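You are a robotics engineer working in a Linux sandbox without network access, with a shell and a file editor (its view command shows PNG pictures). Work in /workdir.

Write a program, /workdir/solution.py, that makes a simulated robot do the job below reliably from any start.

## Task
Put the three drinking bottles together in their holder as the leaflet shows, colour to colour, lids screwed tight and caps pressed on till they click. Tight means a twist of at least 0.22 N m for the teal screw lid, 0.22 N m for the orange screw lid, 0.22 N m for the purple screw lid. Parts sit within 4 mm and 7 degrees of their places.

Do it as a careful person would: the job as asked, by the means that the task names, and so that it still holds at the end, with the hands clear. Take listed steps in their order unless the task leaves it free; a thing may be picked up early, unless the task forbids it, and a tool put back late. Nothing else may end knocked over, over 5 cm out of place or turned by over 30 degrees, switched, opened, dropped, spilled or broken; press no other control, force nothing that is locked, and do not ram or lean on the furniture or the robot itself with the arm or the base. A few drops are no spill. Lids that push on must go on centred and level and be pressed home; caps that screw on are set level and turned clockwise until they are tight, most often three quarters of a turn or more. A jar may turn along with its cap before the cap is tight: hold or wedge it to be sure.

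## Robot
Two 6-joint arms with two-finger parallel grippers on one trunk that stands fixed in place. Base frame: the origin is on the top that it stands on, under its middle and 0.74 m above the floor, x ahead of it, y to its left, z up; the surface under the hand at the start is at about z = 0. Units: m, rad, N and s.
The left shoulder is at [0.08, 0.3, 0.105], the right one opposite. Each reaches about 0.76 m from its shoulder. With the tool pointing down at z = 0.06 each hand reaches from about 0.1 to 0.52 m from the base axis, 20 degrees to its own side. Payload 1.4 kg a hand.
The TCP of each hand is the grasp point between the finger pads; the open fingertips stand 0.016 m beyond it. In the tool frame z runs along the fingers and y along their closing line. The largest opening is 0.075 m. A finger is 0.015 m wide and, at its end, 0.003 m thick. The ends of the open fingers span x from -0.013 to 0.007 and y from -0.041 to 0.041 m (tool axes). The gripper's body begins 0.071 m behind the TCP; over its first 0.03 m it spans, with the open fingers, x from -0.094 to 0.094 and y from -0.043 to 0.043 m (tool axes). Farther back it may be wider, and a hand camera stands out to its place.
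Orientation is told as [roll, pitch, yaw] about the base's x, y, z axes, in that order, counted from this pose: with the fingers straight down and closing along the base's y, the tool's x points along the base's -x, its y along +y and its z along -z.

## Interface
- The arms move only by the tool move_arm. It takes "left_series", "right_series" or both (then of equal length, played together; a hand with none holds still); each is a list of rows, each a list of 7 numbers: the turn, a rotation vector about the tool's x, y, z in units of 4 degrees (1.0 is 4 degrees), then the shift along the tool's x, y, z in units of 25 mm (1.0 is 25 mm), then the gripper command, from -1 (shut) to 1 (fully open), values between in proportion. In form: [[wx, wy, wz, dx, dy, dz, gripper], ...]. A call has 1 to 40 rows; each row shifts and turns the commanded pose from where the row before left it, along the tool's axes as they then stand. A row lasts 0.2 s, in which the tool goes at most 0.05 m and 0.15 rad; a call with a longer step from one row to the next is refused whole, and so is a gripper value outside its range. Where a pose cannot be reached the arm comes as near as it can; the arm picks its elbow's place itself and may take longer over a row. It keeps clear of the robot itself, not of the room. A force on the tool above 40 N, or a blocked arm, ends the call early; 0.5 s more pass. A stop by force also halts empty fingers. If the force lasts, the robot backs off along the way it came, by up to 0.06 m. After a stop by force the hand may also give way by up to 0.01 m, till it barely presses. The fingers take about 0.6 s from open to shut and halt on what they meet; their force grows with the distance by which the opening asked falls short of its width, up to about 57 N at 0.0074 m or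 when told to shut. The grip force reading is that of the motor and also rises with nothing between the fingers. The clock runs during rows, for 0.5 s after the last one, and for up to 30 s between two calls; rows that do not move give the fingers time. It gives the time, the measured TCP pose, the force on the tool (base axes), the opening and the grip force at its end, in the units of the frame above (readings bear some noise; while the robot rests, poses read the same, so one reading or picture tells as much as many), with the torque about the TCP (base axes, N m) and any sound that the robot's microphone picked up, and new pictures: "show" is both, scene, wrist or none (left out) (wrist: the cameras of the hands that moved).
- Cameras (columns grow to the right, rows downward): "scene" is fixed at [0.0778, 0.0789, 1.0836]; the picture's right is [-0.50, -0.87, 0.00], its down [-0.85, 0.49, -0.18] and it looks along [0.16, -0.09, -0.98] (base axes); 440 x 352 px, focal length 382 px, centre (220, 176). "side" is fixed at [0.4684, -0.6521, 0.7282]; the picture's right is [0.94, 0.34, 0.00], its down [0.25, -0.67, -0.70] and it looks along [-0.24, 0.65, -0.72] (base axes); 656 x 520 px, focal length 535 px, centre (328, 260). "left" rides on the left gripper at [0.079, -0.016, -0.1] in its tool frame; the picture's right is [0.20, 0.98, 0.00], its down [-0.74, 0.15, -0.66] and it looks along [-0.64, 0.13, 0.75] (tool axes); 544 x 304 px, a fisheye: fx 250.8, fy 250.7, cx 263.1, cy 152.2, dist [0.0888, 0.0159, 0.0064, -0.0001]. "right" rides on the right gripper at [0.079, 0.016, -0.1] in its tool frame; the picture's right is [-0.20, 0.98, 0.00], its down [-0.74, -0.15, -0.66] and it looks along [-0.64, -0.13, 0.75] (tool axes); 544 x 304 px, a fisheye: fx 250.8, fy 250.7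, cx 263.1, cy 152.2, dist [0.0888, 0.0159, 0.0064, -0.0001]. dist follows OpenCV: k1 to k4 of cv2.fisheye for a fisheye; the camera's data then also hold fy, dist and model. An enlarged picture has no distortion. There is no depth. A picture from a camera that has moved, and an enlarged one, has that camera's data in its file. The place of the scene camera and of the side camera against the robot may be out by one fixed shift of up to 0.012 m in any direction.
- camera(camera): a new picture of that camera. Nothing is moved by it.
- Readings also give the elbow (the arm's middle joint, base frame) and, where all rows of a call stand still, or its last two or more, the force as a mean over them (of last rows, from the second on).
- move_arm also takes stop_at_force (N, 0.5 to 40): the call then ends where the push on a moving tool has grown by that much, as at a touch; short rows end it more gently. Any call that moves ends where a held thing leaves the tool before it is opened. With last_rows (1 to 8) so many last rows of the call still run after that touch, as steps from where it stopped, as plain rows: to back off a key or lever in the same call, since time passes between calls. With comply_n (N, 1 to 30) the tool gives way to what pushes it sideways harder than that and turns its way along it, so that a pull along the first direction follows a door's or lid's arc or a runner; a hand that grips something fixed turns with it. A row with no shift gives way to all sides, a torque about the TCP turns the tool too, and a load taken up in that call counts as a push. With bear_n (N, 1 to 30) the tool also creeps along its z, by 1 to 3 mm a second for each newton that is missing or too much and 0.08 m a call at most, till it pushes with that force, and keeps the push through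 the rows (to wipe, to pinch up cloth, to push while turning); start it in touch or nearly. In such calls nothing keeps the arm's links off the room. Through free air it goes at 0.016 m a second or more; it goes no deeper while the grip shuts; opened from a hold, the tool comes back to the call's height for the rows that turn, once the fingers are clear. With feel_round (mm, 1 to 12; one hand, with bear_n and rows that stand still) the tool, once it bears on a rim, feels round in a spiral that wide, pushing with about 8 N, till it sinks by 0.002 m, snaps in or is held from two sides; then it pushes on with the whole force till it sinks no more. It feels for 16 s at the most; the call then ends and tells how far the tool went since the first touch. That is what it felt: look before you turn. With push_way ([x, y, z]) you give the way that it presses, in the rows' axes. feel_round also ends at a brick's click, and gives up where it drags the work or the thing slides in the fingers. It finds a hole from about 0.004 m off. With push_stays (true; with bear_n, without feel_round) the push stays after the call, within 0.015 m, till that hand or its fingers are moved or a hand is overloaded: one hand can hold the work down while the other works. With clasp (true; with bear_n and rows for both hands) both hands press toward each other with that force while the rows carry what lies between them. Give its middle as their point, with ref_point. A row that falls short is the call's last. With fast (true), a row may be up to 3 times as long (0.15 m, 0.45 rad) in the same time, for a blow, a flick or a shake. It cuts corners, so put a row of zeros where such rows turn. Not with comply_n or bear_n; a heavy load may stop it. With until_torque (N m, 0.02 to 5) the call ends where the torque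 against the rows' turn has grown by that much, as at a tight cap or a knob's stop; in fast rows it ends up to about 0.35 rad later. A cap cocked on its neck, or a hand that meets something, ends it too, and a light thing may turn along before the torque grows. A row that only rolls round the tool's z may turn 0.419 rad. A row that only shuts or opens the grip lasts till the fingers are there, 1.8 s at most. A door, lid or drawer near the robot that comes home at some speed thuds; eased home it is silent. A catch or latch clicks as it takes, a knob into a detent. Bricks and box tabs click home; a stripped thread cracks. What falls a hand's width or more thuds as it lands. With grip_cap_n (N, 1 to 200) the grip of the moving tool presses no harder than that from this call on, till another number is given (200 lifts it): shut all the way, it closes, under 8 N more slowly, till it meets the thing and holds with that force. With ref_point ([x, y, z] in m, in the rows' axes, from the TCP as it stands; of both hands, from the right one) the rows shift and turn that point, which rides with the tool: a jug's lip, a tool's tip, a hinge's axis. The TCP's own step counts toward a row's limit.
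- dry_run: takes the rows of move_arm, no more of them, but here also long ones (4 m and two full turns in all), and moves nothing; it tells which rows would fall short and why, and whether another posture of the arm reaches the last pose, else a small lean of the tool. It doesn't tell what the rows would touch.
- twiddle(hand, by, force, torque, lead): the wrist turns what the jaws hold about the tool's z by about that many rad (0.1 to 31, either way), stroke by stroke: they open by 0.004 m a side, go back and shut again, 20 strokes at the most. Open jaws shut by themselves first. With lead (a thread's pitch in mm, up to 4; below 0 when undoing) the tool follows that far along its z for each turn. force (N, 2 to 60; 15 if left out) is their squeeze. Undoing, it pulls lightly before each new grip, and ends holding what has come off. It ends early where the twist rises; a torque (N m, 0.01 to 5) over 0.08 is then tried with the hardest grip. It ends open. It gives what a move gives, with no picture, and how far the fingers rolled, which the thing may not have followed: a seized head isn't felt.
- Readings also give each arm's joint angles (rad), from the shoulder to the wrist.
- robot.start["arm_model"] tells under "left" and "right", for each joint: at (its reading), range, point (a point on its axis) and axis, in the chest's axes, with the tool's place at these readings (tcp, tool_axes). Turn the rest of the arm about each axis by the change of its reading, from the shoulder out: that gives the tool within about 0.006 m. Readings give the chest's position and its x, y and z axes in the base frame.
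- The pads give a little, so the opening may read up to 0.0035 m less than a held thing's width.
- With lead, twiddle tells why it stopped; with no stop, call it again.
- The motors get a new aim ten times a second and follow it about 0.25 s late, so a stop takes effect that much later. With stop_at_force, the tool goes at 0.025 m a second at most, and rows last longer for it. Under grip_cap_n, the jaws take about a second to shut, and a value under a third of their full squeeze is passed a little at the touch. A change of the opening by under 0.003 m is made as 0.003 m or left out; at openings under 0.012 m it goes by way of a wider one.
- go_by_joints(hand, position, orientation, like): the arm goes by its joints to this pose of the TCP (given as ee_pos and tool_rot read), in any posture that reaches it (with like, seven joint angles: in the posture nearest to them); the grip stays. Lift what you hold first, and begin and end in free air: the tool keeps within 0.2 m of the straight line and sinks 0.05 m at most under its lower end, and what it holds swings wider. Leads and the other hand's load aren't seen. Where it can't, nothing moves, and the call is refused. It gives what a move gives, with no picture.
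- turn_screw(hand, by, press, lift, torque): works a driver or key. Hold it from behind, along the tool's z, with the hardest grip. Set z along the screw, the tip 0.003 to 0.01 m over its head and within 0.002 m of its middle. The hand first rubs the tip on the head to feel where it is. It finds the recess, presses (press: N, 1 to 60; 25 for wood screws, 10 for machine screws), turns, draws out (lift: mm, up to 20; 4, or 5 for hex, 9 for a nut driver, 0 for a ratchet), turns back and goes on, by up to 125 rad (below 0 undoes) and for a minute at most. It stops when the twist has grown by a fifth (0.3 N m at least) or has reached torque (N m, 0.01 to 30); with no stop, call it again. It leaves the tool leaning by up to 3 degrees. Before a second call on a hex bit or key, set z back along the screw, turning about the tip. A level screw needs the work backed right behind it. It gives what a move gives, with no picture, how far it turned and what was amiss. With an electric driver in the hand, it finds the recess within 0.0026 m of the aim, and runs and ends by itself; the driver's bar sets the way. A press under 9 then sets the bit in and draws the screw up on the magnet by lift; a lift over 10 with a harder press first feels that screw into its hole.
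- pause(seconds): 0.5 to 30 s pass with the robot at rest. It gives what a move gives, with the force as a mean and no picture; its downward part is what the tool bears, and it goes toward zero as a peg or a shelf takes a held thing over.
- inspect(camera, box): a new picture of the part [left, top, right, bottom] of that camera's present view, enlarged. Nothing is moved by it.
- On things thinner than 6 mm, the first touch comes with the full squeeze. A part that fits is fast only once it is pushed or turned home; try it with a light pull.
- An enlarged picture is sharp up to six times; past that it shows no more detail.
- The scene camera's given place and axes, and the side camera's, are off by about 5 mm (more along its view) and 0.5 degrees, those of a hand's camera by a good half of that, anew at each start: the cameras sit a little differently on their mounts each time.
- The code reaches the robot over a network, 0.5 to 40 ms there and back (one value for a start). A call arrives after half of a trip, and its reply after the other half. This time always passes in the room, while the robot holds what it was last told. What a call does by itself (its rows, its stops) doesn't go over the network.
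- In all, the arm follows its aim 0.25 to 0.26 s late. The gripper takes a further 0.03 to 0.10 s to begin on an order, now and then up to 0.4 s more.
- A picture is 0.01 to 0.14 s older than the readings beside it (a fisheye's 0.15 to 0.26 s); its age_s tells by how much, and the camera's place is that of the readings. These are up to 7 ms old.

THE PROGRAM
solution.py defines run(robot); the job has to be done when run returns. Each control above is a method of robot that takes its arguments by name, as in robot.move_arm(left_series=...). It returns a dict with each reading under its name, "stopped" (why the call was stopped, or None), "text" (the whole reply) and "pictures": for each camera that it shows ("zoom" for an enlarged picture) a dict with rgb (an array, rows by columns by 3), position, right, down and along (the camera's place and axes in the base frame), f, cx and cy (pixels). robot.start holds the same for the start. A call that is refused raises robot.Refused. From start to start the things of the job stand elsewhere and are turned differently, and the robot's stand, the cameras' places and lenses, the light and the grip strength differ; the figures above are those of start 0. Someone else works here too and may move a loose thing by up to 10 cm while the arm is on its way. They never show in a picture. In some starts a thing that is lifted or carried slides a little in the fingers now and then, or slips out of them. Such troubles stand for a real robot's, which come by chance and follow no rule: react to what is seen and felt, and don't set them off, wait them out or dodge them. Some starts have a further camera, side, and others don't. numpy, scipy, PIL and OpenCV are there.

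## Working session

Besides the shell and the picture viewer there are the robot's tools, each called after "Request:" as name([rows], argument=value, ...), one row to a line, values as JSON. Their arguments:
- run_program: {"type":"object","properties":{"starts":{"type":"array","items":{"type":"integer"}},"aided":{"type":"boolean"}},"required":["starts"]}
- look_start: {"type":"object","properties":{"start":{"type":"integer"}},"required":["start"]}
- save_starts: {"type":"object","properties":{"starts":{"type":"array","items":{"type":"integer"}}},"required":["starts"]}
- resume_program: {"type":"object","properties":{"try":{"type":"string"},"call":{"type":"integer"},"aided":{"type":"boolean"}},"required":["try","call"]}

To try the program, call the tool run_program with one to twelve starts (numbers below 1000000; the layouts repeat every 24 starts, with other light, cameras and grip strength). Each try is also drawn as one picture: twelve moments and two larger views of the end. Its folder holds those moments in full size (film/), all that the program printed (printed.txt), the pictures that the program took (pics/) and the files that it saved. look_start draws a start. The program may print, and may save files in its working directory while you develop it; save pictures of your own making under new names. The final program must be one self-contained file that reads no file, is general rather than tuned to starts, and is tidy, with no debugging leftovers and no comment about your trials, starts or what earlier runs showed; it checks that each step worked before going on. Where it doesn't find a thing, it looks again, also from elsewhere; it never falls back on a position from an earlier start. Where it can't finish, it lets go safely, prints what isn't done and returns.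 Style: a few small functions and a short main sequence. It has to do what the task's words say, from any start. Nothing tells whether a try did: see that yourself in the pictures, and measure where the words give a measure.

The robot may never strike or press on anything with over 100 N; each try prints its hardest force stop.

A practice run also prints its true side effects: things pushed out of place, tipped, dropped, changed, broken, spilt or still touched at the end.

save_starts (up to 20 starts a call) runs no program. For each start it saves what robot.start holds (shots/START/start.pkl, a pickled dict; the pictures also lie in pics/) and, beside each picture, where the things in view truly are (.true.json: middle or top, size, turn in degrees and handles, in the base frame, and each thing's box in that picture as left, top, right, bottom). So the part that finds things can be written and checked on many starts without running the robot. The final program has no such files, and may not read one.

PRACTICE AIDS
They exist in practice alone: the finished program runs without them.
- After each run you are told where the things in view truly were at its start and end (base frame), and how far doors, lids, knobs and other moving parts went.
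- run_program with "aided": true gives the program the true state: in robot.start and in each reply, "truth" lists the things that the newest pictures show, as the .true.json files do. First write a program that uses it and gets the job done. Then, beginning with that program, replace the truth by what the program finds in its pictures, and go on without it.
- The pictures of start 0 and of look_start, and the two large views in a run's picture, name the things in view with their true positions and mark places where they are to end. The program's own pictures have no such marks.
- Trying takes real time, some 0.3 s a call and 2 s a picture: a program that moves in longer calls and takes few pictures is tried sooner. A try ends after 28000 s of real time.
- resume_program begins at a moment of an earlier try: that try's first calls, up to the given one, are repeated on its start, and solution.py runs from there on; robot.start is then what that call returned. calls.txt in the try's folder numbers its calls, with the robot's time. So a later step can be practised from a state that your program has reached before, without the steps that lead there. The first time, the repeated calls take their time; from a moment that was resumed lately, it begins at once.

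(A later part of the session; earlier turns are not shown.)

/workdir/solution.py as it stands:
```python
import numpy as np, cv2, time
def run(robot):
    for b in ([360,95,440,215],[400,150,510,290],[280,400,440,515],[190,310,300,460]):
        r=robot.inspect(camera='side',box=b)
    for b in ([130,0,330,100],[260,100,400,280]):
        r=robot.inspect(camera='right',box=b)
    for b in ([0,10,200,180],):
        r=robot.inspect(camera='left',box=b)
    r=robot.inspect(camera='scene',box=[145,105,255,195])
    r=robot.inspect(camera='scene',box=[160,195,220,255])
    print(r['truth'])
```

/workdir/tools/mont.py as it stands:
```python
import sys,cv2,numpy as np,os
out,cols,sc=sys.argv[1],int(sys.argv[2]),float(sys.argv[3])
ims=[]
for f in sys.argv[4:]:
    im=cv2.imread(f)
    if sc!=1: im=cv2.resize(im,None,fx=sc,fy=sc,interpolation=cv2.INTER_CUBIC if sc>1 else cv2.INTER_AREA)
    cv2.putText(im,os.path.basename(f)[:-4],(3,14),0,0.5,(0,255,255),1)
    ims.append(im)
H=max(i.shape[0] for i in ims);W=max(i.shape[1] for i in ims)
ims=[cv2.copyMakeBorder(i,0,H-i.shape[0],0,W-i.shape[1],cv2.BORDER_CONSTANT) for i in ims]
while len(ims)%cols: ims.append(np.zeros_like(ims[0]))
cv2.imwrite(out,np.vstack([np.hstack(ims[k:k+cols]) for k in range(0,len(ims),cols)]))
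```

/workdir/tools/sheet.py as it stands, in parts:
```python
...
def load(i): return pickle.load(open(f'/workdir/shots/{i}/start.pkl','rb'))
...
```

View /workdir/view/a.png

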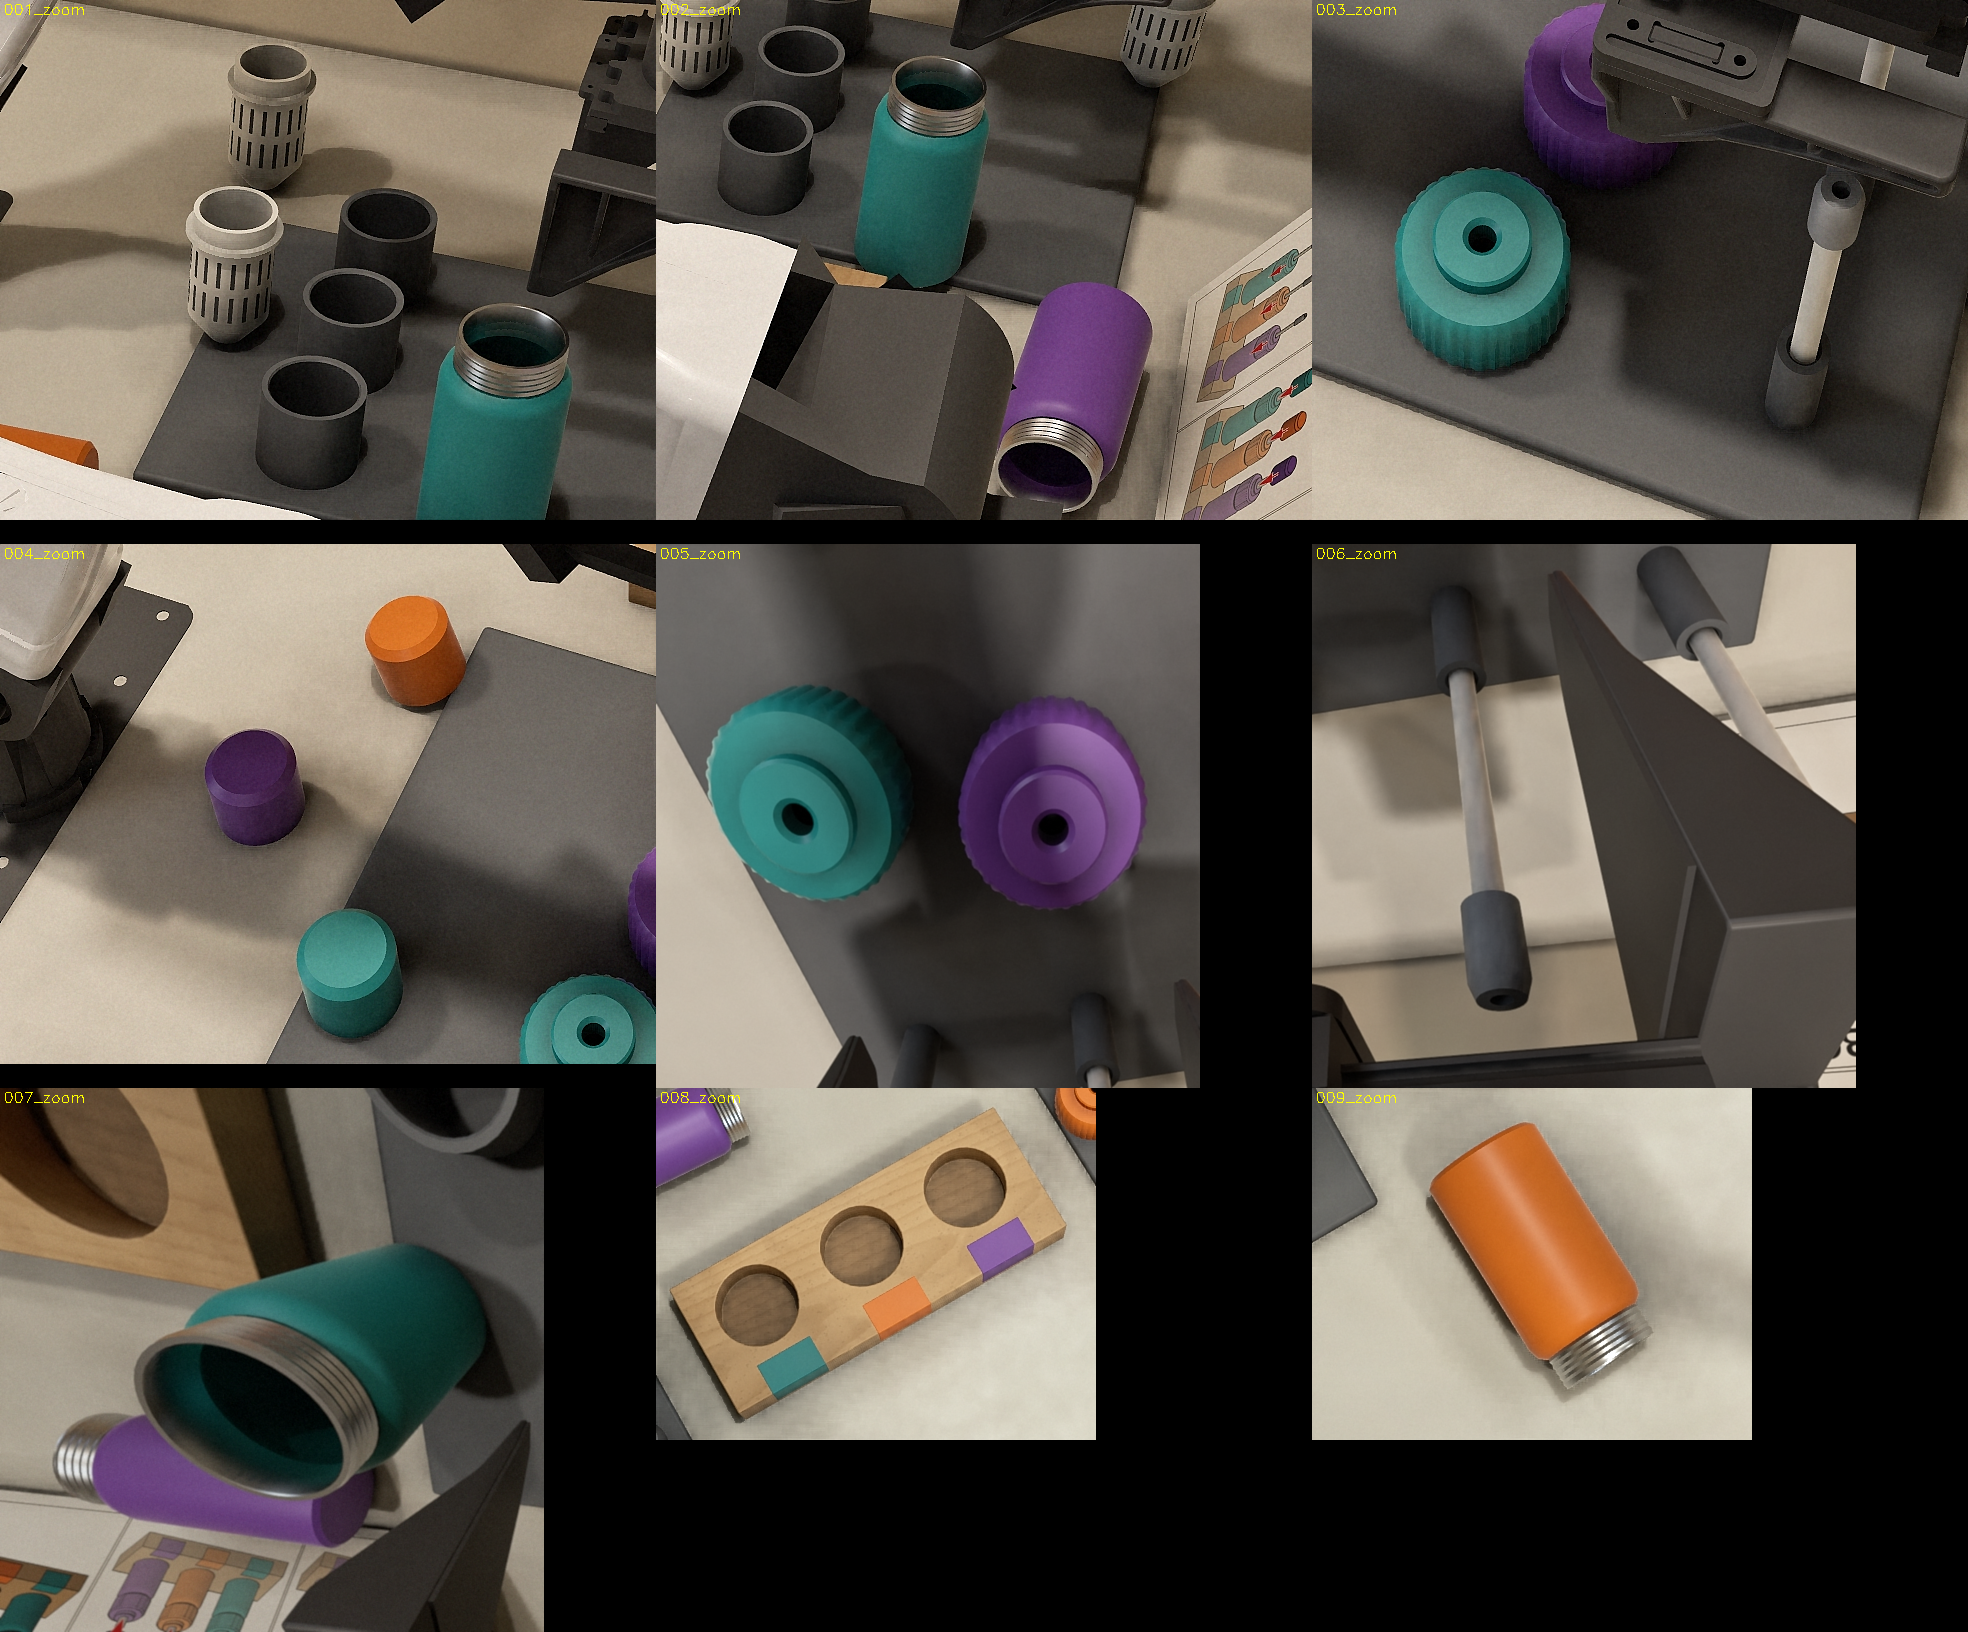

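View /workdir/runs/004_start0/film.png

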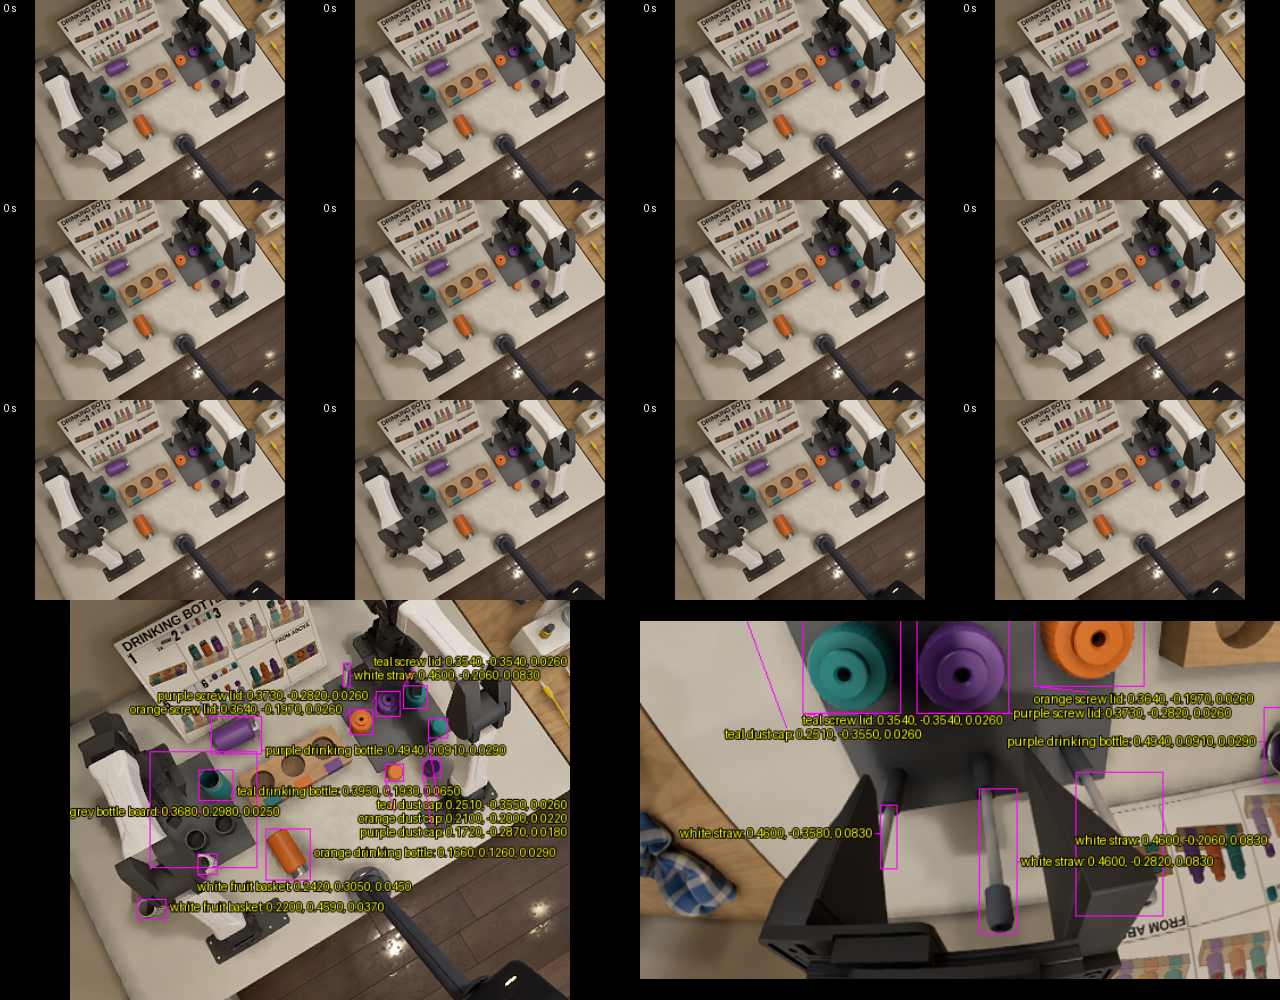

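```bash
mkdir -p /workdir/dev; cd /workdir/dev; cat > base.py <<'E'
import numpy as np, cv2, time, pickle, os
from scipy.spatial.transform import Rotation as Rot
np.set_printoptions(precision=4,suppress=True,linewidth=200)
DOWN=np.diag([-1.,1,-1])
def rv(v): return Rot.from_rotvec(v).as_matrix()
def vr(R): return Rot.from_matrix(R).as_rotvec()
def rpy2R(a): return Rot.from_euler('xyz',a).as_matrix()@DOWN
def R2rpy(R): return Rot.from_matrix(R@DOWN).as_euler('xyz')
class Rec:
    def __init__(s,robot):
        s.r=robot; s.start=robot.start; s.log=[('start',{},robot.start,0)]; s.Refused=robot.Refused; s.last=dict(robot.start)
    def __getattr__(s,n):
        def f(**k):
            t=time.time(); r=getattr(s.r,n)(**k); s.log.append((n,k,r,time.time()-t))
            if 'clock' in r: s.last.update(r)
            return r
        return f
    def save(s): pickle.dump(s.log,open('log.pkl','wb'))
def meas(r,h): return np.array(r[h+'_ee_pos']),rpy2R(r[h+'_tool_rot'])
def rows(p0,R0,p1,R1,g,step=0.03,turn=0.12):
    w=vr(R0.T@R1); n=max(1,int(np.ceil(max(np.linalg.norm(p1-p0)/step,np.linalg.norm(w)/turn))))
    out=[];R=R0
    for i in range(n):
        out.append([*(w/n/np.radians(4)),*(R.T@(p1-p0)/n/0.025),g]); R=R@rv(w/n)
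    return [[float(x) for x in r] for r in out]
class Arm:
    def __init__(s,robot,h):
        s.r=robot;s.h=h;s.p,s.R=meas(robot.start,h);s.g=1
    def go(s,p=None,R=None,g=None,still=0,step=0.03,quiet=False,**k):
        p=s.p if p is None else np.array(p,float);R=s.R if R is None else R
        if g is not None:s.g=g
        rr=rows(s.p,s.R,p,R,s.g,step)+[[0,0,0,0,0,0,s.g]]*still
        while rr:
            r=s.r.move_arm(**{s.h+'_series':rr[:40]},**k); rr=rr[40:]
        s.p,s.R=p,R
        mp,mR=meas(r,s.h)
        if not quiet: print(s.h,'t',r['clock'],'cmd',p,'err',(mp-p)*1000,np.degrees(vr(mR@R.T)).round(2),'F',r[s.h+'_wrist_force'],'w',r[s.h+'_grip_width'],r['stopped'],round(s.r.log[-1][3],2))
        return r
def pitchyaw(pitch,yaw,roll=0):
    return rv([0,0,np.radians(yaw)])@rv([0,-np.radians(pitch),0])@DOWN@rv([0,0,np.radians(roll)])
E
cat > e1.py <<'E'
def run(robot):
    robot=Rec(robot)
    print(os.getcwd(),os.listdir('.'),os.path.exists('/workdir/dev/base.py'),os.cpu_count(),time.time())
    try:
        R=Arm(robot,'right');L=Arm(robot,'left')
        r=R.go(R.p+[-0.06,0,0.09]); print(r['text'])
        r=R.go(); r=R.go(); r=R.go(still=5)
        for d in (0.002,0.002,0.002,0.002,-0.002,-0.002,-0.002,-0.002,-0.002,-0.002):
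            R.go(R.p+[0,d,0])
        for d in (0.002,0.002,0.002,0.002,-0.002,-0.002,-0.002,-0.002,-0.002,-0.002):
            R.go(R.p+[d,0,0])
        for d in (0.002,0.002,0.002,0.002,-0.002,-0.002,-0.002,-0.002,-0.002,-0.002):
            R.go(R.p+[0,0,d])
        L.go(L.p+[-0.06,0,0.09])
        print(robot.dry_run(right_series=[[0,0,0,-20,0,0,1]])['text'])
        for roll in (0,90,-90):
            for pitch in (44,90):
                R.go([0.40,-0.3,0.30],pitchyaw(pitch,0,roll))
                robot.camera(camera='side')
        R.go([0.40,-0.3,0.30],pitchyaw(90,0,0),g=-1,still=4,show='both')
        robot.camera(camera='side')
        print([(l[0],round(l[3],2)) for l in robot.log])
        print(time.time())
    finally: robot.save()
E
cat base.py e1.py > ../solution.py
```

```text
(no output)
```

Request:
run_program(starts=[0], aided=true)

```text
start 0: the program ran to its end; ended at 49 s after 50 calls; force stops 0; side effects: none; picture: runs/005_start0/film.png
truly, at the start (base frame, m): teal drinking bottle middle [0.395, 0.193, 0.065], turned 21.0 degrees; white fruit basket middle [0.22, 0.459, 0.037], turned -73.0 degrees; white straw middle [0.46, -0.206, 0.083], turned -90.0 degrees; orange drinking bottle middle [0.166, 0.126, 0.029], turned 93.0 degrees; white fruit basket middle [0.242, 0.305, 0.045], turned 57.0 degrees; white straw middle [0.46, -0.282, 0.083], turned -90.0 degrees; purple drinking bottle middle [0.494, 0.091, 0.029], turned 176.0 degrees; white fruit basket middle [0.499, 0.399, 0.045], turned -85.0 degrees; white straw middle [0.46, -0.358, 0.083], turned -90.0 degrees; teal screw lid middle [0.354, -0.354, 0.026], turned 180.0 degrees; teal dust cap middle [0.251, -0.355, 0.026], turned 26.0 degrees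; orange screw lid middle [0.364, -0.197, 0.026], turned 145.0 degrees; orange dust cap middle [0.21, -0.2, 0.022], turned -46.0 degrees; purple screw lid middle [0.373, -0.282, 0.026], turned -90.0 degrees; purple dust cap middle [0.172, -0.287, 0.018], turned -92.0 degrees; grey bottle board middle [0.368, 0.298, 0.025], turned -90.0 degrees
truly, at the end (base frame, m): teal drinking bottle middle [0.395, 0.193, 0.065], turned 21.0 degrees; white fruit basket middle [0.22, 0.459, 0.037], turned -73.0 degrees; white straw middle [0.46, -0.206, 0.083], turned -90.0 degrees; orange drinking bottle middle [0.166, 0.126, 0.029], turned 93.0 degrees; white fruit basket middle [0.242, 0.305, 0.045], turned 57.0 degrees; white straw middle [0.46, -0.282, 0.083], turned -90.0 degrees; purple drinking bottle middle [0.494, 0.091, 0.029], turned 176.0 degrees; white fruit basket middle [0.499, 0.399, 0.045], turned -85.0 degrees; white straw middle [0.46, -0.358, 0.083], turned -90.0 degrees; teal screw lid middle [0.354, -0.354, 0.026], turned 180.0 degrees; teal dust cap middle [0.251, -0.355, 0.026], turned 26.0 degrees; orange screw lid middle [0.364, -0.197, 0.026], turned 145.0 degrees; orange dust cap middle [0.21, -0.2, 0.022], turned -46.0 degrees; purple screw lid middle [0.373, -0.282, 0.026], turned -90.0 degrees; purple dust cap middle [0.172, -0.287, 0.018], turned -92.0 degrees; grey bottle board middle [0.368, 0.298, 0.025], turned -90.0 degrees
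, 1.6] w 0.0749 None 1.01
right t 24.4 cmd [ 0.3312 -0.3009  0.212 ] err [ 37.6   0.1 -63.3] [ 0.06 -0.34  0.11] F [1.4, -0.4, 0.5] w 0.0749 None 1.03
right t 25.1 cmd [ 0.3312 -0.3009  0.21  ] err [ 38.    0.4 -63.3] [ 0.06 -0.34  0.11] F [0.5, 0.4, 0.0] w 0.0749 None 0.76
right t 25.9 cmd [ 0.3312 -0.3009  0.208 ] err [ 38.2   0.4 -63.1] [ 0.06 -0.34  0.11] F [2.1, 0.5, 1.1] w 0.0749 None 0.78
left t 27.0 cmd [0.3385 0.2971 0.2063] err [ 28.8  -0.2 -45.9] [0. 0. 0.] F [6.6, 1.2, 2.4] w 0.0749 None 2.03
right hand would fall short: row 1 (row 1: joint 4 at its end (1 is at the shoulder); short by 0.467 m and 0.0 rad; no clear posture reaches the last pose from here)
right t 28.9 cmd [ 0.4 -0.3  0.3] err [ 37.3  -1.5 -62.5] [ 0.08 -0.52  0.02] F [4.9, -0.2, 5.5] w 0.0749 None 2.68
right t 31.0 cmd [ 0.4 -0.3  0.3] err [ 37.4   1.  -62.2] [ 0.12 -0.18  0.34] F [2.8, -0.3, 2.9] w 0.0749 None 2.03
right t 34.5 cmd [ 0.4 -0.3  0.3] err [ 36.2   0.2 -62.6] [-0.   -0.58 -0.13] F [-4.6, 2.8, -3.7] w 0.0749 None 4.43
right t 36.5 cmd [ 0.4 -0.3  0.3] err [ 36.3  -0.1 -60.5] [-0.29 -0.58 -0.07] F [0.8, 0.5, 2.1] w 0.0749 None 1.98
right t 42.4 cmd [ 0.4 -0.3  0.3] err [ 37.5  -1.1 -61.4] [ 0.51 -0.52 -0.39] F [-1.2, 0.3, 0.0] w 0.0749 None 5.86
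right t 44.4 cmd [ 0.4 -0.3  0.3] err [ 37.1  -1.1 -60.8] [ 0.29 -0.47  0.18] F [2.2, 0.5, 1.5] w 0.0749 None 2.01
right t 48.5 cmd [ 0.4 -0.3  0.3] err [ 36.3   0.2 -64.6] [-0.09 -0.2   0.11] F [0.9, 0.1, -0.4] w 0.0 None 6.06
[('start', 0), ('move_arm', 1.52), ('move_arm', 0.96), ('move_arm', 0.87), ('move_arm', 2.02), ('move_arm', 0.98), ('move_arm', 0.85), ('move_arm', 1.81), ('move_arm', 1.05), ('move_arm', 1.06), ('move_arm', 0.74), ('move_arm', 0.85), ('move_arm', 0.88), ('move_arm', 0.86), ('move_arm', 1.48), ('move_arm', 0.76), ('move_arm', 0.74), ('move_arm', 0.71), ('move_arm', 0.79), ('move_arm', 0.75), ('move_arm', 0.76), ('move_arm', 1.5), ('move_arm', 0.8), ('move_arm', 0.86), ('move_arm', 0.77), ('move_arm', 0.94), ('move_arm', 0.84), ('move_arm', 1.23), ('move_arm', 1.29), ('move_arm', 0.99), ('move_arm', 1.01), ('move_arm', 1.01), ('move_arm', 1.03), ('move_arm', 0.76), ('move_arm', 0.78), ('move_arm', 2.03), ('dry_run', 0.34), ('move_arm', 2.68), ('camera', 1.1), ('move_arm', 2.03), ('camera', 1.44), ('move_arm', 4.43), ('camera', 1.07), ('move_arm', 1.98), ('camera', 1.42), ('move_arm', 5.86), ('camera', 1.31), ('move_arm', 2.01), ('camera', 1.05), ('move_arm', 6.06), ('camera', 0.72)]
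1798330806.4210696
```

```bash
cd /workdir; d=$(ls -d runs/* | tail -1); ls $d; cat $d/printed.txt
```

```text
calls.txt
film
film.png
log.pkl
pics
printed.txt
solution.py
/workdir/runs/005_start0 ['.link', 'solution.py', 'printed.txt', 'pics'] True 2 1798330736.590396
right t 0.9 cmd [ 0.3352 -0.2969  0.212 ] err [ 38.5   0.5 -59.7] [ 0.11  0.17 -0.  ] F [5.5, 0.3, 1.8] w 0.0749 None 1.52
clock: 0.9
left_ee_pos: [0.3985, 0.2969, 0.1163]
left_tool_rot: [-0.003, 0.017, 0.0]
left_wrist_force: [0.5, -0.1, 0.4]
left_torque: [0.0, 0.02, 0.02]
left_grip_width: 0.0749
left_finger_force: 0.1
left_joint angles: [0.007, 0.45, 0.0, 1.311, 1.4, 1.567, 0.007]
left_elbow: [0.195, 0.2989, 0.3429]
right_ee_pos: [0.3737, -0.2964, 0.1523]
right_tool_rot: [0.005, 0.04, 0.0]
right_wrist_force: [5.5, 0.3, 1.8]
right_torque: [-0.04, -0.01, 0.02]
right_grip_width: 0.0749
right_finger_force: 0.0
right_joint angles: [0.007, 0.382, 0.0, 1.267, 1.532, 1.566, 0.007]
right_elbow: [0.1781, -0.2991, 0.3501]
right hand out of reach, approached as far as the arm can: row 2 (row 2: joint 4 at its end (1 is at the shoulder); short by 0.015 m and 0.0 rad)
right joints allow a turn about the tool's z of: [2.094, -2.094]
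chest position: [0.0, 0.0001, 0.1051]
chest axes: [[1.0, 0.0, 0.0], [0.0, 1.0, 0.0], [0.0, 0.0, 1.0]]
right t 1.7 cmd [ 0.3352 -0.2969  0.212 ] err [ 38.5   0.5 -59.8] [ 0.11  0.29 -0.  ] F [0.6, 1.4, -1.0] w 0.0749 None 0.96
right t 2.4 cmd [ 0.3352 -0.2969  0.212 ] err [ 38.5   0.5 -59.8] [ 0.11  0.17 -0.  ] F [0.7, -0.3, -0.1] w 0.0749 None 0.87
right t 4.1 cmd [ 0.3352 -0.2969  0.212 ] err [ 38.5   0.5 -59.8] [ 0.11  0.17 -0.  ] F [0.9, -0.3, 0.1] w 0.0749 None 2.02
right t 4.8 cmd [ 0.3352 -0.2949  0.212 ] err [ 38.6  -0.9 -59.7] [ 0.11  0.29 -0.  ] F [-0.4, -0.4, 0.7] w 0.0749 None 0.98
right t 5.6 cmd [ 0.3352 -0.2929  0.212 ] err [ 38.4  -0.8 -59.8] [-0.    0.17 -0.  ] F [3.1, -0.5, 1.6] w 0.0749 None 0.85
right t 6.3 cmd [ 0.3352 -0.2909  0.212 ] err [ 38.1  -1.4 -59.5] [-0.    0.29  0.  ] F [-0.2, 0.5, -0.5] w 0.0749 None 1.81
right t 7.0 cmd [ 0.3352 -0.2889  0.212 ] err [ 38.   -1.1 -59.4] [-0.    0.29  0.11] F [-1.3, -0.6, -1.6] w 0.0749 None 1.05
right t 7.7 cmd [ 0.3352 -0.2909  0.212 ] err [ 38.2  -1.  -59.6] [ 0.    0.29 -0.11] F [-0.3, 0.5, -0.2] w 0.0749 None 1.06
right t 8.5 cmd [ 0.3352 -0.2929  0.212 ] err [ 38.3   0.8 -59.5] [-0.    0.29  0.  ] F [1.1, 0.6, -1.3] w 0.0749 None 0.74
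right t 9.2 cmd [ 0.3352 -0.2949  0.212 ] err [ 38.2   0.5 -59.4] [ 0.    0.29 -0.11] F [0.5, 1.7, -0.1] w 0.0749 None 0.85
right t 9.9 cmd [ 0.3352 -0.2969  0.212 ] err [ 38.3   0.3 -59.5] [ 0.    0.29 -0.11] F [-5.7, 1.3, -3.2] w 0.0749 None 0.88
right t 10.6 cmd [ 0.3352 -0.2989  0.212 ] err [ 38.4   0.9 -59.2] [ 0.11  0.17 -0.12] F [1.8, 0.2, 0.7] w 0.0749 None 0.86
right t 11.4 cmd [ 0.3352 -0.3009  0.212 ] err [ 38.5   1.6 -59.2] [ 0.11  0.17 -0.12] F [0.8, -0.3, 0.1] w 0.0749 None 1.48
right t 12.1 cmd [ 0.3372 -0.3009  0.212 ] err [ 37.4   1.6 -58.3] [ 0.11  0.   -0.  ] F [-1.7, 0.5, -0.2] w 0.0749 None 0.76
right t 12.8 cmd [ 0.3392 -0.3009  0.212 ] err [ 36.6   0.3 -58.5] [ 0.11  0.   -0.  ] F [-2.5, 0.5, -1.0] w 0.0749 None 0.74
right t 13.5 cmd [ 0.3412 -0.3009  0.212 ] err [ 37.5   1.5 -59.4] [-0.06 -0.34  0.17] F [6.7, -0.8, 3.1] w 0.0749 None 0.71
right t 14.3 cmd [ 0.3432 -0.3009  0.212 ] err [ 36.7   0.5 -59. ] [-0.06 -0.4   0.  ] F [-4.2, 0.3, -2.8] w 0.0749 None 0.79
right t 15.0 cmd [ 0.3412 -0.3009  0.212 ] err [ 38.1   0.4 -60.5] [-0.   -0.34 -0.  ] F [2.0, -0.1, 0.0] w 0.0749 None 0.75
right t 15.7 cmd [ 0.3392 -0.3009  0.212 ] err [ 38.2   0.7 -60.3] [-0.   -0.23  0.  ] F [3.1, 1.6, 1.7] w 0.0749 None 0.76
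right t 16.4 cmd [ 0.3372 -0.3009  0.212 ] err [ 39.    0.  -60.1] [-0.   -0.11  0.  ] F [3.2, -0.1, 2.6] w 0.0749 None 1.5
right t 17.2 cmd [ 0.3352 -0.3009  0.212 ] err [ 38.1   0.  -60. ] [ 0.06 -0.   -0.  ] F [7.1, 0.4, 3.3] w 0.0749 None 0.8
right t 17.9 cmd [ 0.3332 -0.3009  0.212 ] err [ 38.2   0.1 -59.9] [ 0.    0.06 -0.  ] F [-3.0, 0.0, -2.5] w 0.0749 None 0.86
right t 18.6 cmd [ 0.3312 -0.3009  0.212 ] err [ 38.4   0.9 -59.6] [-0.   -0.    0.11] F [2.3, -0.4, 0.5] w 0.0749 None 0.77
right t 19.3 cmd [ 0.3312 -0.3009  0.214 ] err [ 37.5   0.4 -60.2] [-0.    0.23 -0.  ] F [-1.8, 0.1, -1.6] w 0.0749 None 0.94
right t 20.1 cmd [ 0.3312 -0.3009  0.216 ] err [ 37.5   0.8 -61.3] [-0.    0.11  0.  ] F [-0.2, 0.1, -1.3] w 0.0749 None 0.84
right t 20.8 cmd [ 0.3312 -0.3009  0.218 ] err [ 37.4   0.5 -62.3] [ 0.   -0.34  0.23] F [-6.4, -0.5, -3.3] w 0.0749 None 1.23
right t 21.5 cmd [ 0.3312 -0.3009  0.22  ] err [ 37.4   0.1 -64.3] [ 0.   -0.34  0.11] F [-0.6, 0.5, -0.8] w 0.0749 None 1.29
right t 22.2 cmd [ 0.3312 -0.3009  0.218 ] err [ 37.2  -0.2 -63.2] [ 0.   -0.4   0.11] F [6.6, 0.4, 3.5] w 0.0749 None 0.99
right t 23.0 cmd [ 0.3312 -0.3009  0.216 ] err [ 37.2   0.1 -63.2] [ 0.06 -0.34  0.11] F [2.9, -0.6, 0.9] w 0.0749 None 1.01
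right t 23.7 cmd [ 0.3312 -0.3009  0.214 ] err [ 37.1   0.4 -63.1] [ 0.06 -0.34  0.11] F [0.6, 0.9, 1.6] w 0.0749 None 1.01
right t 24.4 cmd [ 0.3312 -0.3009  0.212 ] err [ 37.6   0.1 -63.3] [ 0.06 -0.34  0.11] F [1.4, -0.4, 0.5] w 0.0749 None 1.03
right t 25.1 cmd [ 0.3312 -0.3009  0.21  ] err [ 38.    0.4 -63.3] [ 0.06 -0.34  0.11] F [0.5, 0.4, 0.0] w 0.0749 None 0.76
right t 25.9 cmd [ 0.3312 -0.3009  0.208 ] err [ 38.2   0.4 -63.1] [ 0.06 -0.34  0.11] F [2.1, 0.5, 1.1] w 0.0749 None 0.78
left t 27.0 cmd [0.3385 0.2971 0.2063] err [ 28.8  -0.2 -45.9] [0. 0. 0.] F [6.6, 1.2, 2.4] w 0.0749 None 2.03
right hand would fall short: row 1 (row 1: joint 4 at its end (1 is at the shoulder); short by 0.467 m and 0.0 rad; no clear posture reaches the last pose from here)
right t 28.9 cmd [ 0.4 -0.3  0.3] err [ 37.3  -1.5 -62.5] [ 0.08 -0.52  0.02] F [4.9, -0.2, 5.5] w 0.0749 None 2.68
right t 31.0 cmd [ 0.4 -0.3  0.3] err [ 37.4   1.  -62.2] [ 0.12 -0.18  0.34] F [2.8, -0.3, 2.9] w 0.0749 None 2.03
right t 34.5 cmd [ 0.4 -0.3  0.3] err [ 36.2   0.2 -62.6] [-0.   -0.58 -0.13] F [-4.6, 2.8, -3.7] w 0.0749 None 4.43
right t 36.5 cmd [ 0.4 -0.3  0.3] err [ 36.3  -0.1 -60.5] [-0.29 -0.58 -0.07] F [0.8, 0.5, 2.1] w 0.0749 None 1.98
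right t 42.4 cmd [ 0.4 -0.3  0.3] err [ 37.5  -1.1 -61.4] [ 0.51 -0.52 -0.39] F [-1.2, 0.3, 0.0] w 0.0749 None 5.86
right t 44.4 cmd [ 0.4 -0.3  0.3] err [ 37.1  -1.1 -60.8] [ 0.29 -0.47  0.18] F [2.2, 0.5, 1.5] w 0.0749 None 2.01
right t 48.5 cmd [ 0.4 -0.3  0.3] err [ 36.3   0.2 -64.6] [-0.09 -0.2   0.11] F [0.9, 0.1, -0.4] w 0.0 None 6.06
[('start', 0), ('move_arm', 1.52), ('move_arm', 0.96), ('move_arm', 0.87), ('move_arm', 2.02), ('move_arm', 0.98), ('move_arm', 0.85), ('move_arm', 1.81), ('move_arm', 1.05), ('move_arm', 1.06), ('move_arm', 0.74), ('move_arm', 0.85), ('move_arm', 0.88), ('move_arm', 0.86), ('move_arm', 1.48), ('move_arm', 0.76), ('move_arm', 0.74), ('move_arm', 0.71), ('move_arm', 0.79), ('move_arm', 0.75), ('move_arm', 0.76), ('move_arm', 1.5), ('move_arm', 0.8), ('move_arm', 0.86), ('move_arm', 0.77), ('move_arm', 0.94), ('move_arm', 0.84), ('move_arm', 1.23), ('move_arm', 1.29), ('move_arm', 0.99), ('move_arm', 1.01), ('move_arm', 1.01), ('move_arm', 1.03), ('move_arm', 0.76), ('move_arm', 0.78), ('move_arm', 2.03), ('dry_run', 0.34), ('move_arm', 2.68), ('camera', 1.1), ('move_arm', 2.03), ('camera', 1.44), ('move_arm', 4.43), ('camera', 1.07), ('move_arm', 1.98), ('camera', 1.42), ('move_arm', 5.86), ('camera', 1.31), ('move_arm', 2.01), ('camera', 1.05), ('move_arm', 6.06), ('camera', 0.72)]
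1798330806.4210696
```

```bash
cd /workdir; ls runs/005_start0/pics | grep png; python3 tools/mont.py view/a.png 3 1 $(ls runs/005_start0/pics/*side*.png | sed -n '2,7p')
```

```text
000_left.png
000_right.png
000_scene.png
000_side.png
043_side.png
046_side.png
048_side.png
051_side.png
054_side.png
056_side.png
057_right.png
057_scene.png
058_side.png
```

View /workdir/view/a.png

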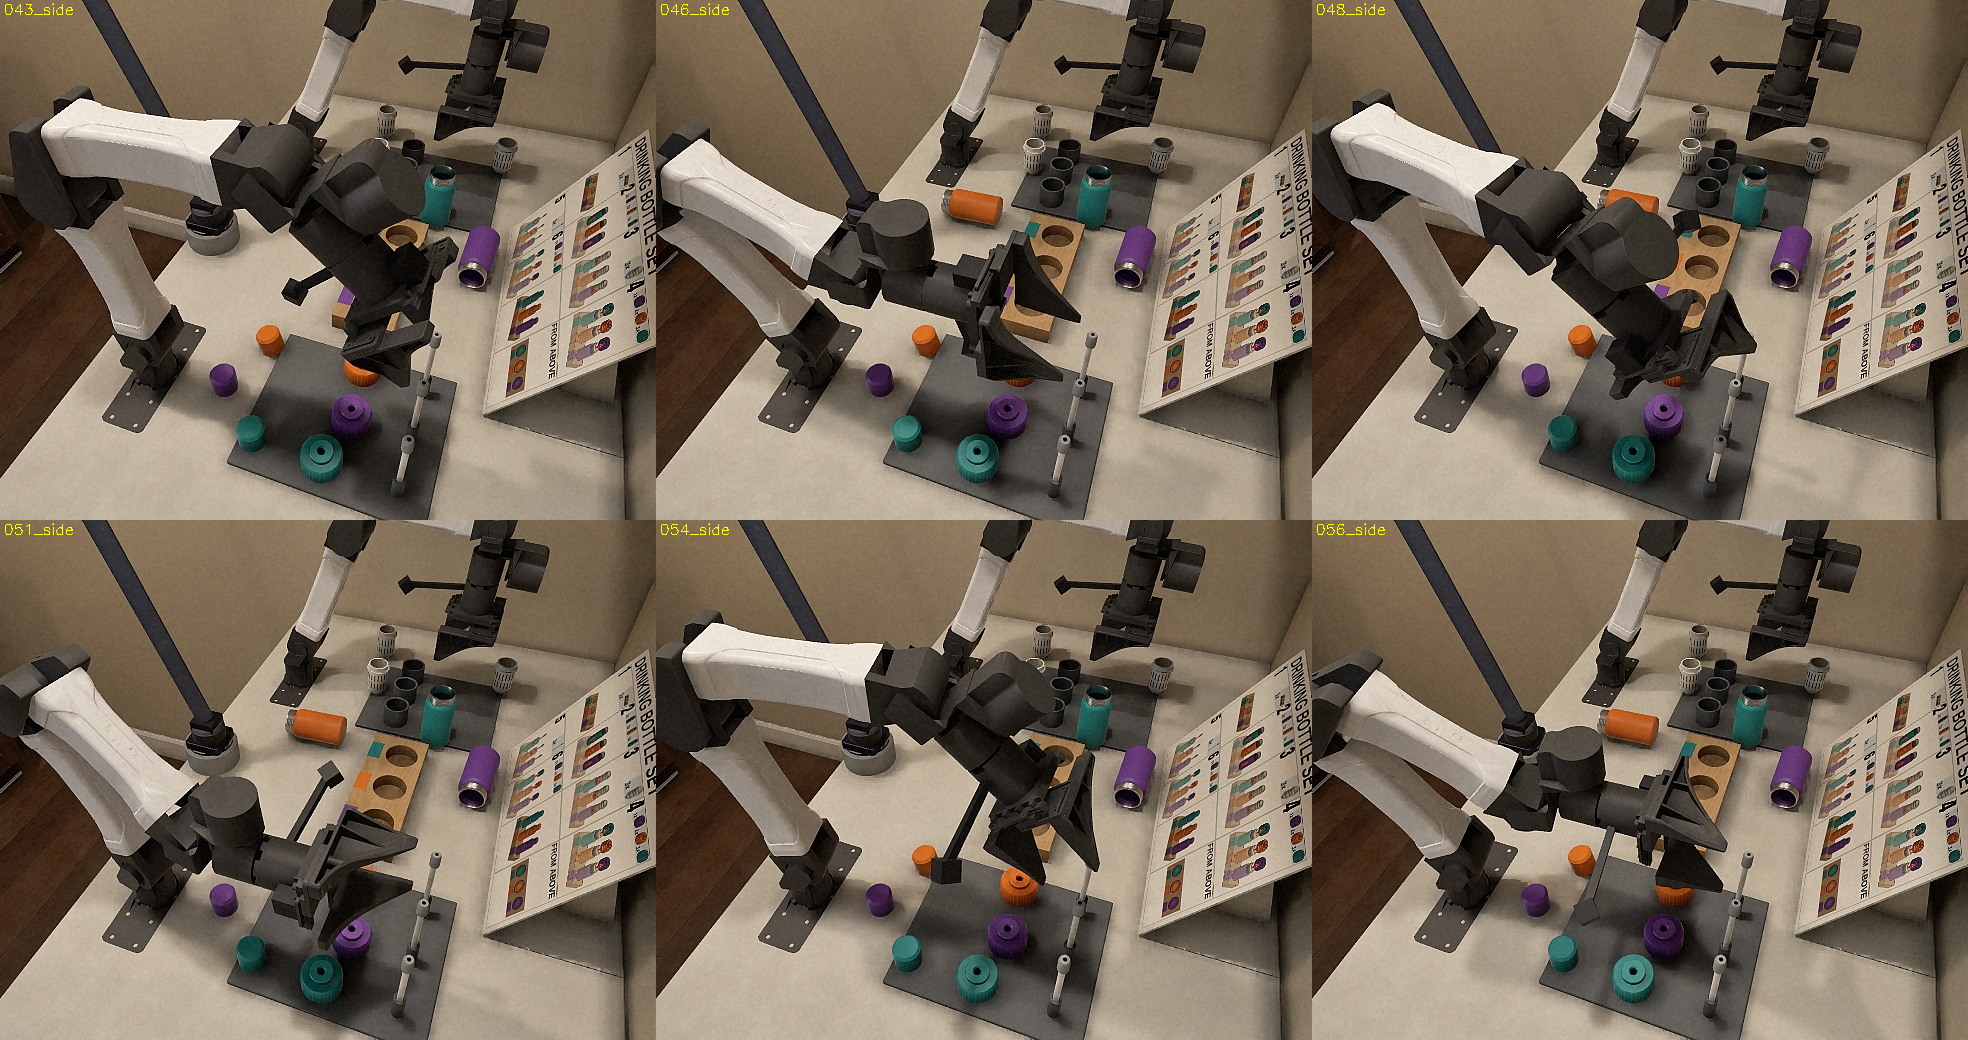

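```bash
cd /workdir/dev; cat > kin0.py <<'E'
import pickle,numpy as np
from base import *
from scipy.optimize import least_squares
def Ry(a): return rv([0,a,0])
def Rz(a): return rv([0,0,a])
def Rx(a): return rv([a,0,0])
def fk(q,side,P):
    s=1 if side=='left' else -1
    l1,l2,off,l3,l4,ex,sx,sz,bx,by=P
    R=Rz(-s*q[0]); p=np.array([bx,by*s,sz])+R@[sx,0,0]
    p=p+R@Ry(q[1])@[0,0,l1]
    p=p+R@Ry(q[1]+q[3]-off)@[0,0,l2]
    R=R@Ry(q[1]+q[3]+q[4]); p=p+R@[0,0,l3]
    R=R@Rx(-s*(q[5]-np.pi/2))@Rz(-s*q[6])
    return p+R@[ex,0,l4],R
D=[]
log=pickle.load(open('/workdir/runs/005_start0/log.pkl','rb'))
for n,k,r,t in log:
    if 'left_ee_pos' in r:
        for h in('left','right'): D.append((h,r[h+'_joint angles'],*meas(r,h)))
for i in range(22):
    r=pickle.load(open(f'/workdir/shots/{i}/start.pkl','rb'))
    for h in('left','right'): D.append((h,r[h+'_joint angles'],*meas(r,h)))
P0=np.array([.264,.2523,.2402,.074,.1663,.044,.02,.105,.06,.3])
def res(P):
    return np.array([np.r_[(fk(q,h,P)[0]-p)*1000,np.degrees(vr(fk(q,h,P)[1]@R.T))] for h,q,p,R in D])
print(np.abs(res(P0)).max(0))
o=least_squares(lambda P:np.r_[res(P)[:,:3].ravel(),(P-P0)*100],P0);print(o.x,np.abs(res(o.x)).max(0))
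for d in D[-44:-30]: print(d[0],d[1],d[2],R2rpy(d[3]))
E
python3 kin0.py
```

```text
[0.6907 0.6542 0.7627 0.0891 0.1494 0.1713]
[0.2646 0.2515 0.2431 0.0734 0.1669 0.0441 0.0206 0.1039 0.0602 0.3001] [0.7154 0.5739 0.8183 0.0891 0.1494 0.1713]
left [0.005, 0.45, 0.0, 1.311, 1.4, 1.567, 0.007] [0.3985 0.2971 0.1163] [-0.003  0.017 -0.   ]
right [0.005, 0.459, 0.0, 1.279, 1.442, 1.566, 0.007] [ 0.3952 -0.2969  0.122 ] [ 0.003  0.037 -0.   ]
left [-1.045, 0.375, 0.0, 1.415, 1.335, 1.573, -1.04] [0.2029 0.6223 0.1153] [ 0.014 -0.007  0.006]
right [0.005, 0.459, 0.0, 1.278, 1.435, 1.569, 0.005] [ 0.3974 -0.2973  0.1218] [0.002 0.03  0.   ]
left [0.209, 0.449, 0.0, 1.265, 1.45, 1.567, 0.209] [0.3874 0.2205 0.1278] [0.001 0.024 0.   ]
right [0.007, 0.459, 0.0, 1.285, 1.424, 1.574, 0.005] [ 0.3983 -0.2982  0.1197] [-0.004  0.026  0.002]
left [0.007, 0.447, 0.0, 1.358, 1.356, 1.567, 0.005] [0.3978 0.2969 0.1052] [-0.003  0.019  0.   ]
right [0.007, 0.461, 0.0, 1.279, 1.429, 1.571, 0.003] [ 0.3984 -0.2974  0.1205] [-0.     0.026  0.002]
left [-0.977, 0.389, 0.0, 1.398, 1.34, 1.578, -0.974] [0.2254 0.6122 0.1147] [ 0.016 -0.002  0.004]
right [0.007, 0.461, 0.0, 1.279, 1.435, 1.567, 0.007] [ 0.3972 -0.297   0.1207] [ 0.004  0.034 -0.   ]
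left [0.005, 0.45, 0.0, 1.318, 1.398, 1.567, 0.005] [0.397  0.297  0.1146] [-0.004  0.024  0.   ]
right [0.007, 0.459, 0.0, 1.278, 1.433, 1.573, 0.003] [ 0.3979 -0.2979  0.1213] [-0.002  0.028  0.004]
left [0.005, 0.45, 0.0, 1.321, 1.393, 1.566, 0.005] [0.3971 0.297  0.1136] [-0.005  0.023 -0.001]
right [-0.754, 0.084, 0.0, 1.759, 1.297, 1.58, -0.756] [ 0.2298 -0.5029  0.12  ] [-0.007  0.005  0.002]
```

```bash
cd /workdir/dev; cat > kin.py <<'E'
from base import *
def Ry(a): return rv([0,a,0])
def Rz(a): return rv([0,0,a])
def Rx(a): return rv([a,0,0])
BASE={'left':np.array([.06,.3,.105]),'right':np.array([.06,-.3,.105])}
L1,L2,OFF,L3=.264,.2523,.2402,.074
TIP=np.array([.044,0,.1663])
LO=np.array([-2.5,-1.536,.035,-1.536,-1.536,-2.059]);HI=np.array([2.5,2.059,3.054,1.536,1.536,2.059])
def getq(r,h):
    q=r[h+'_joint angles'];s=1 if h=='left' else -1
    return np.array([-s*q[0],q[1],q[3],q[4],-s*(q[5]-np.pi/2),-s*q[6]])
def fk(h,q):
    R=Rz(q[0]);p=BASE[h]+R@[.02,0,0]+R@Ry(q[1])@[0,0,L1]+R@Ry(q[1]+q[2]-OFF)@[0,0,L2]
    R=R@Ry(q[1]+q[2]+q[3]);p=p+R@[0,0,L3];R=R@Rx(q[4])@Rz(q[5])
    return p+R@TIP,R
def ik(h,p,R,m=0.04):
    W=p-R@TIP-BASE[h];a=np.arctan2(W[1],W[0]);M=Rz(-a)@R
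    b=-np.arcsin(M[1,2]);th=np.arctan2(M[0,2],M[2,2])%(2*np.pi);c=np.arctan2(M[1,0],M[1,1])
    x=np.hypot(W[0],W[1])-.02-L3*np.sin(th);z=W[2]-L3*np.cos(th)
    k=(x*x+z*z-L1*L1-L2*L2)/(2*L1*L2)
    if abs(k)>.99: return None
    e=np.arccos(k);q1=np.arctan2(x,z)-np.arctan2(L2*np.sin(e),L1+L2*k)
    q=np.array([a,q1,e+OFF,th-q1-e-OFF,b,c])
    return q if np.all(q>LO+m) and np.all(q<HI-m) else None
CAMP={'left':np.array([.079,-.016,-.1]),'right':np.array([.079,.016,-.1])}
def jrows(h,p0,R0,qs,g,step=.04,turn=.14):
    out=[]
    for qa,qb in zip(qs[:-1],qs[1:]):
        n=1
        while True:
            P=[fk(h,qa+(qb-qa)*i/n) for i in range(n+1)]
            if all(np.linalg.norm(a[0]-b[0])<step and np.linalg.norm(vr(a[1].T@b[1]))<turn for a,b in zip(P[:-1],P[1:])): break
            n+=1
        for p,R in P[1:]:
            out+=rows(p0,R0,p,R,g,step*1.2,turn*1.06);p0,R0=p,R
    return out
E
cat > e2.py <<'E'
import sys; sys.path.insert(0,'/workdir/dev')
from kin import *
def run(robot):
    robot=Rec(robot); t0=time.time(); print(t0)
    rng=np.random.default_rng(int(abs(robot.start['pictures']['scene']['position'][0])*1e4))
    T=robot.start['truth']
    tg={'left':[t['centre'] for t in T if 'bottle' in t['name'] and 'drinking' in t['name']],'right':[t['centre'] for t in T if 'lid' in t['name'] or 'cap' in t['name']]}
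    try:
        park={h:np.array([s*0.9,-.3,1.3,1.2,0,0]) for h,s in(('left',1),('right',-1))}
        def move(goal,fast=False,**k):
            rr={h:jrows(h,*meas(robot.last,h),[getq(robot.last,h)]+goal[h],1,*((.12,.4) if fast else())) for h in goal}
            n=max(map(len,rr.values()))+1
            rr={h:v+[[0,0,0,0,0,0,1]]*(n-len(v)) for h,v in rr.items()}
            for i in range(0,n,40):
                r=robot.move_arm(**{h+'_series':v[i:i+40] for h,v in rr.items()},fast=fast,**k)
            print(n,r['clock'],r['stopped'],[(np.degrees(getq(r,h)-goal[h][-1]).round(1)) for h in goal],round(robot.log[-1][3],1),[l for l in r['text'].split('\n') if 'short' in l or 'reach' in l])
        move({h:[getq(robot.last,h)+[0,-.35,0,0,0,0]] for h in park})
        for it in range(16):
            goal={}
            for h in park:
                for k in range(20000):
                    c=np.mean(tg[h],0)+rng.normal(0,.02,3)*[1,1,0]
                    R=pitchyaw(rng.uniform(-25,40),rng.uniform(-180,180))
                    al=R@[-.64,0.13 if h=='left' else -.13,.75]
                    al=al+rng.normal(0,.15,3)
                    p=c-al*rng.uniform(.25,.42)-R@CAMP[h]
                    q=ik(h,p,R,.08)
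                    if q is None or p[2]<.21 or p[0]>.42 or p[0]<.12 or p[2]>.3 or abs(p[1])<.17 or abs(p[1])>.5: continue
                    if it%2 and abs(q[5])<.5: continue
                    qa=getq(robot.last,h);P=[fk(h,qa+(q-qa)*s) for s in np.linspace(0,1,15)]
                    if min(min(pp[2],(pp+RR@CAMP[h])[2]) for pp,RR in P)<min(.2,P[0][0][2]-.002) or max(pp[0] for pp,RR in P)>.47: continue
                    goal[h]=[q];break
            move(goal,fast=it>=8)
            for h in goal: robot.camera(camera=h)
        print(time.time()-t0,[(l[0],round(l[3],1)) for l in robot.log[-6:]])
    finally: robot.save()
E
cp e2.py ../solution.py
```

```text
(no output)
```

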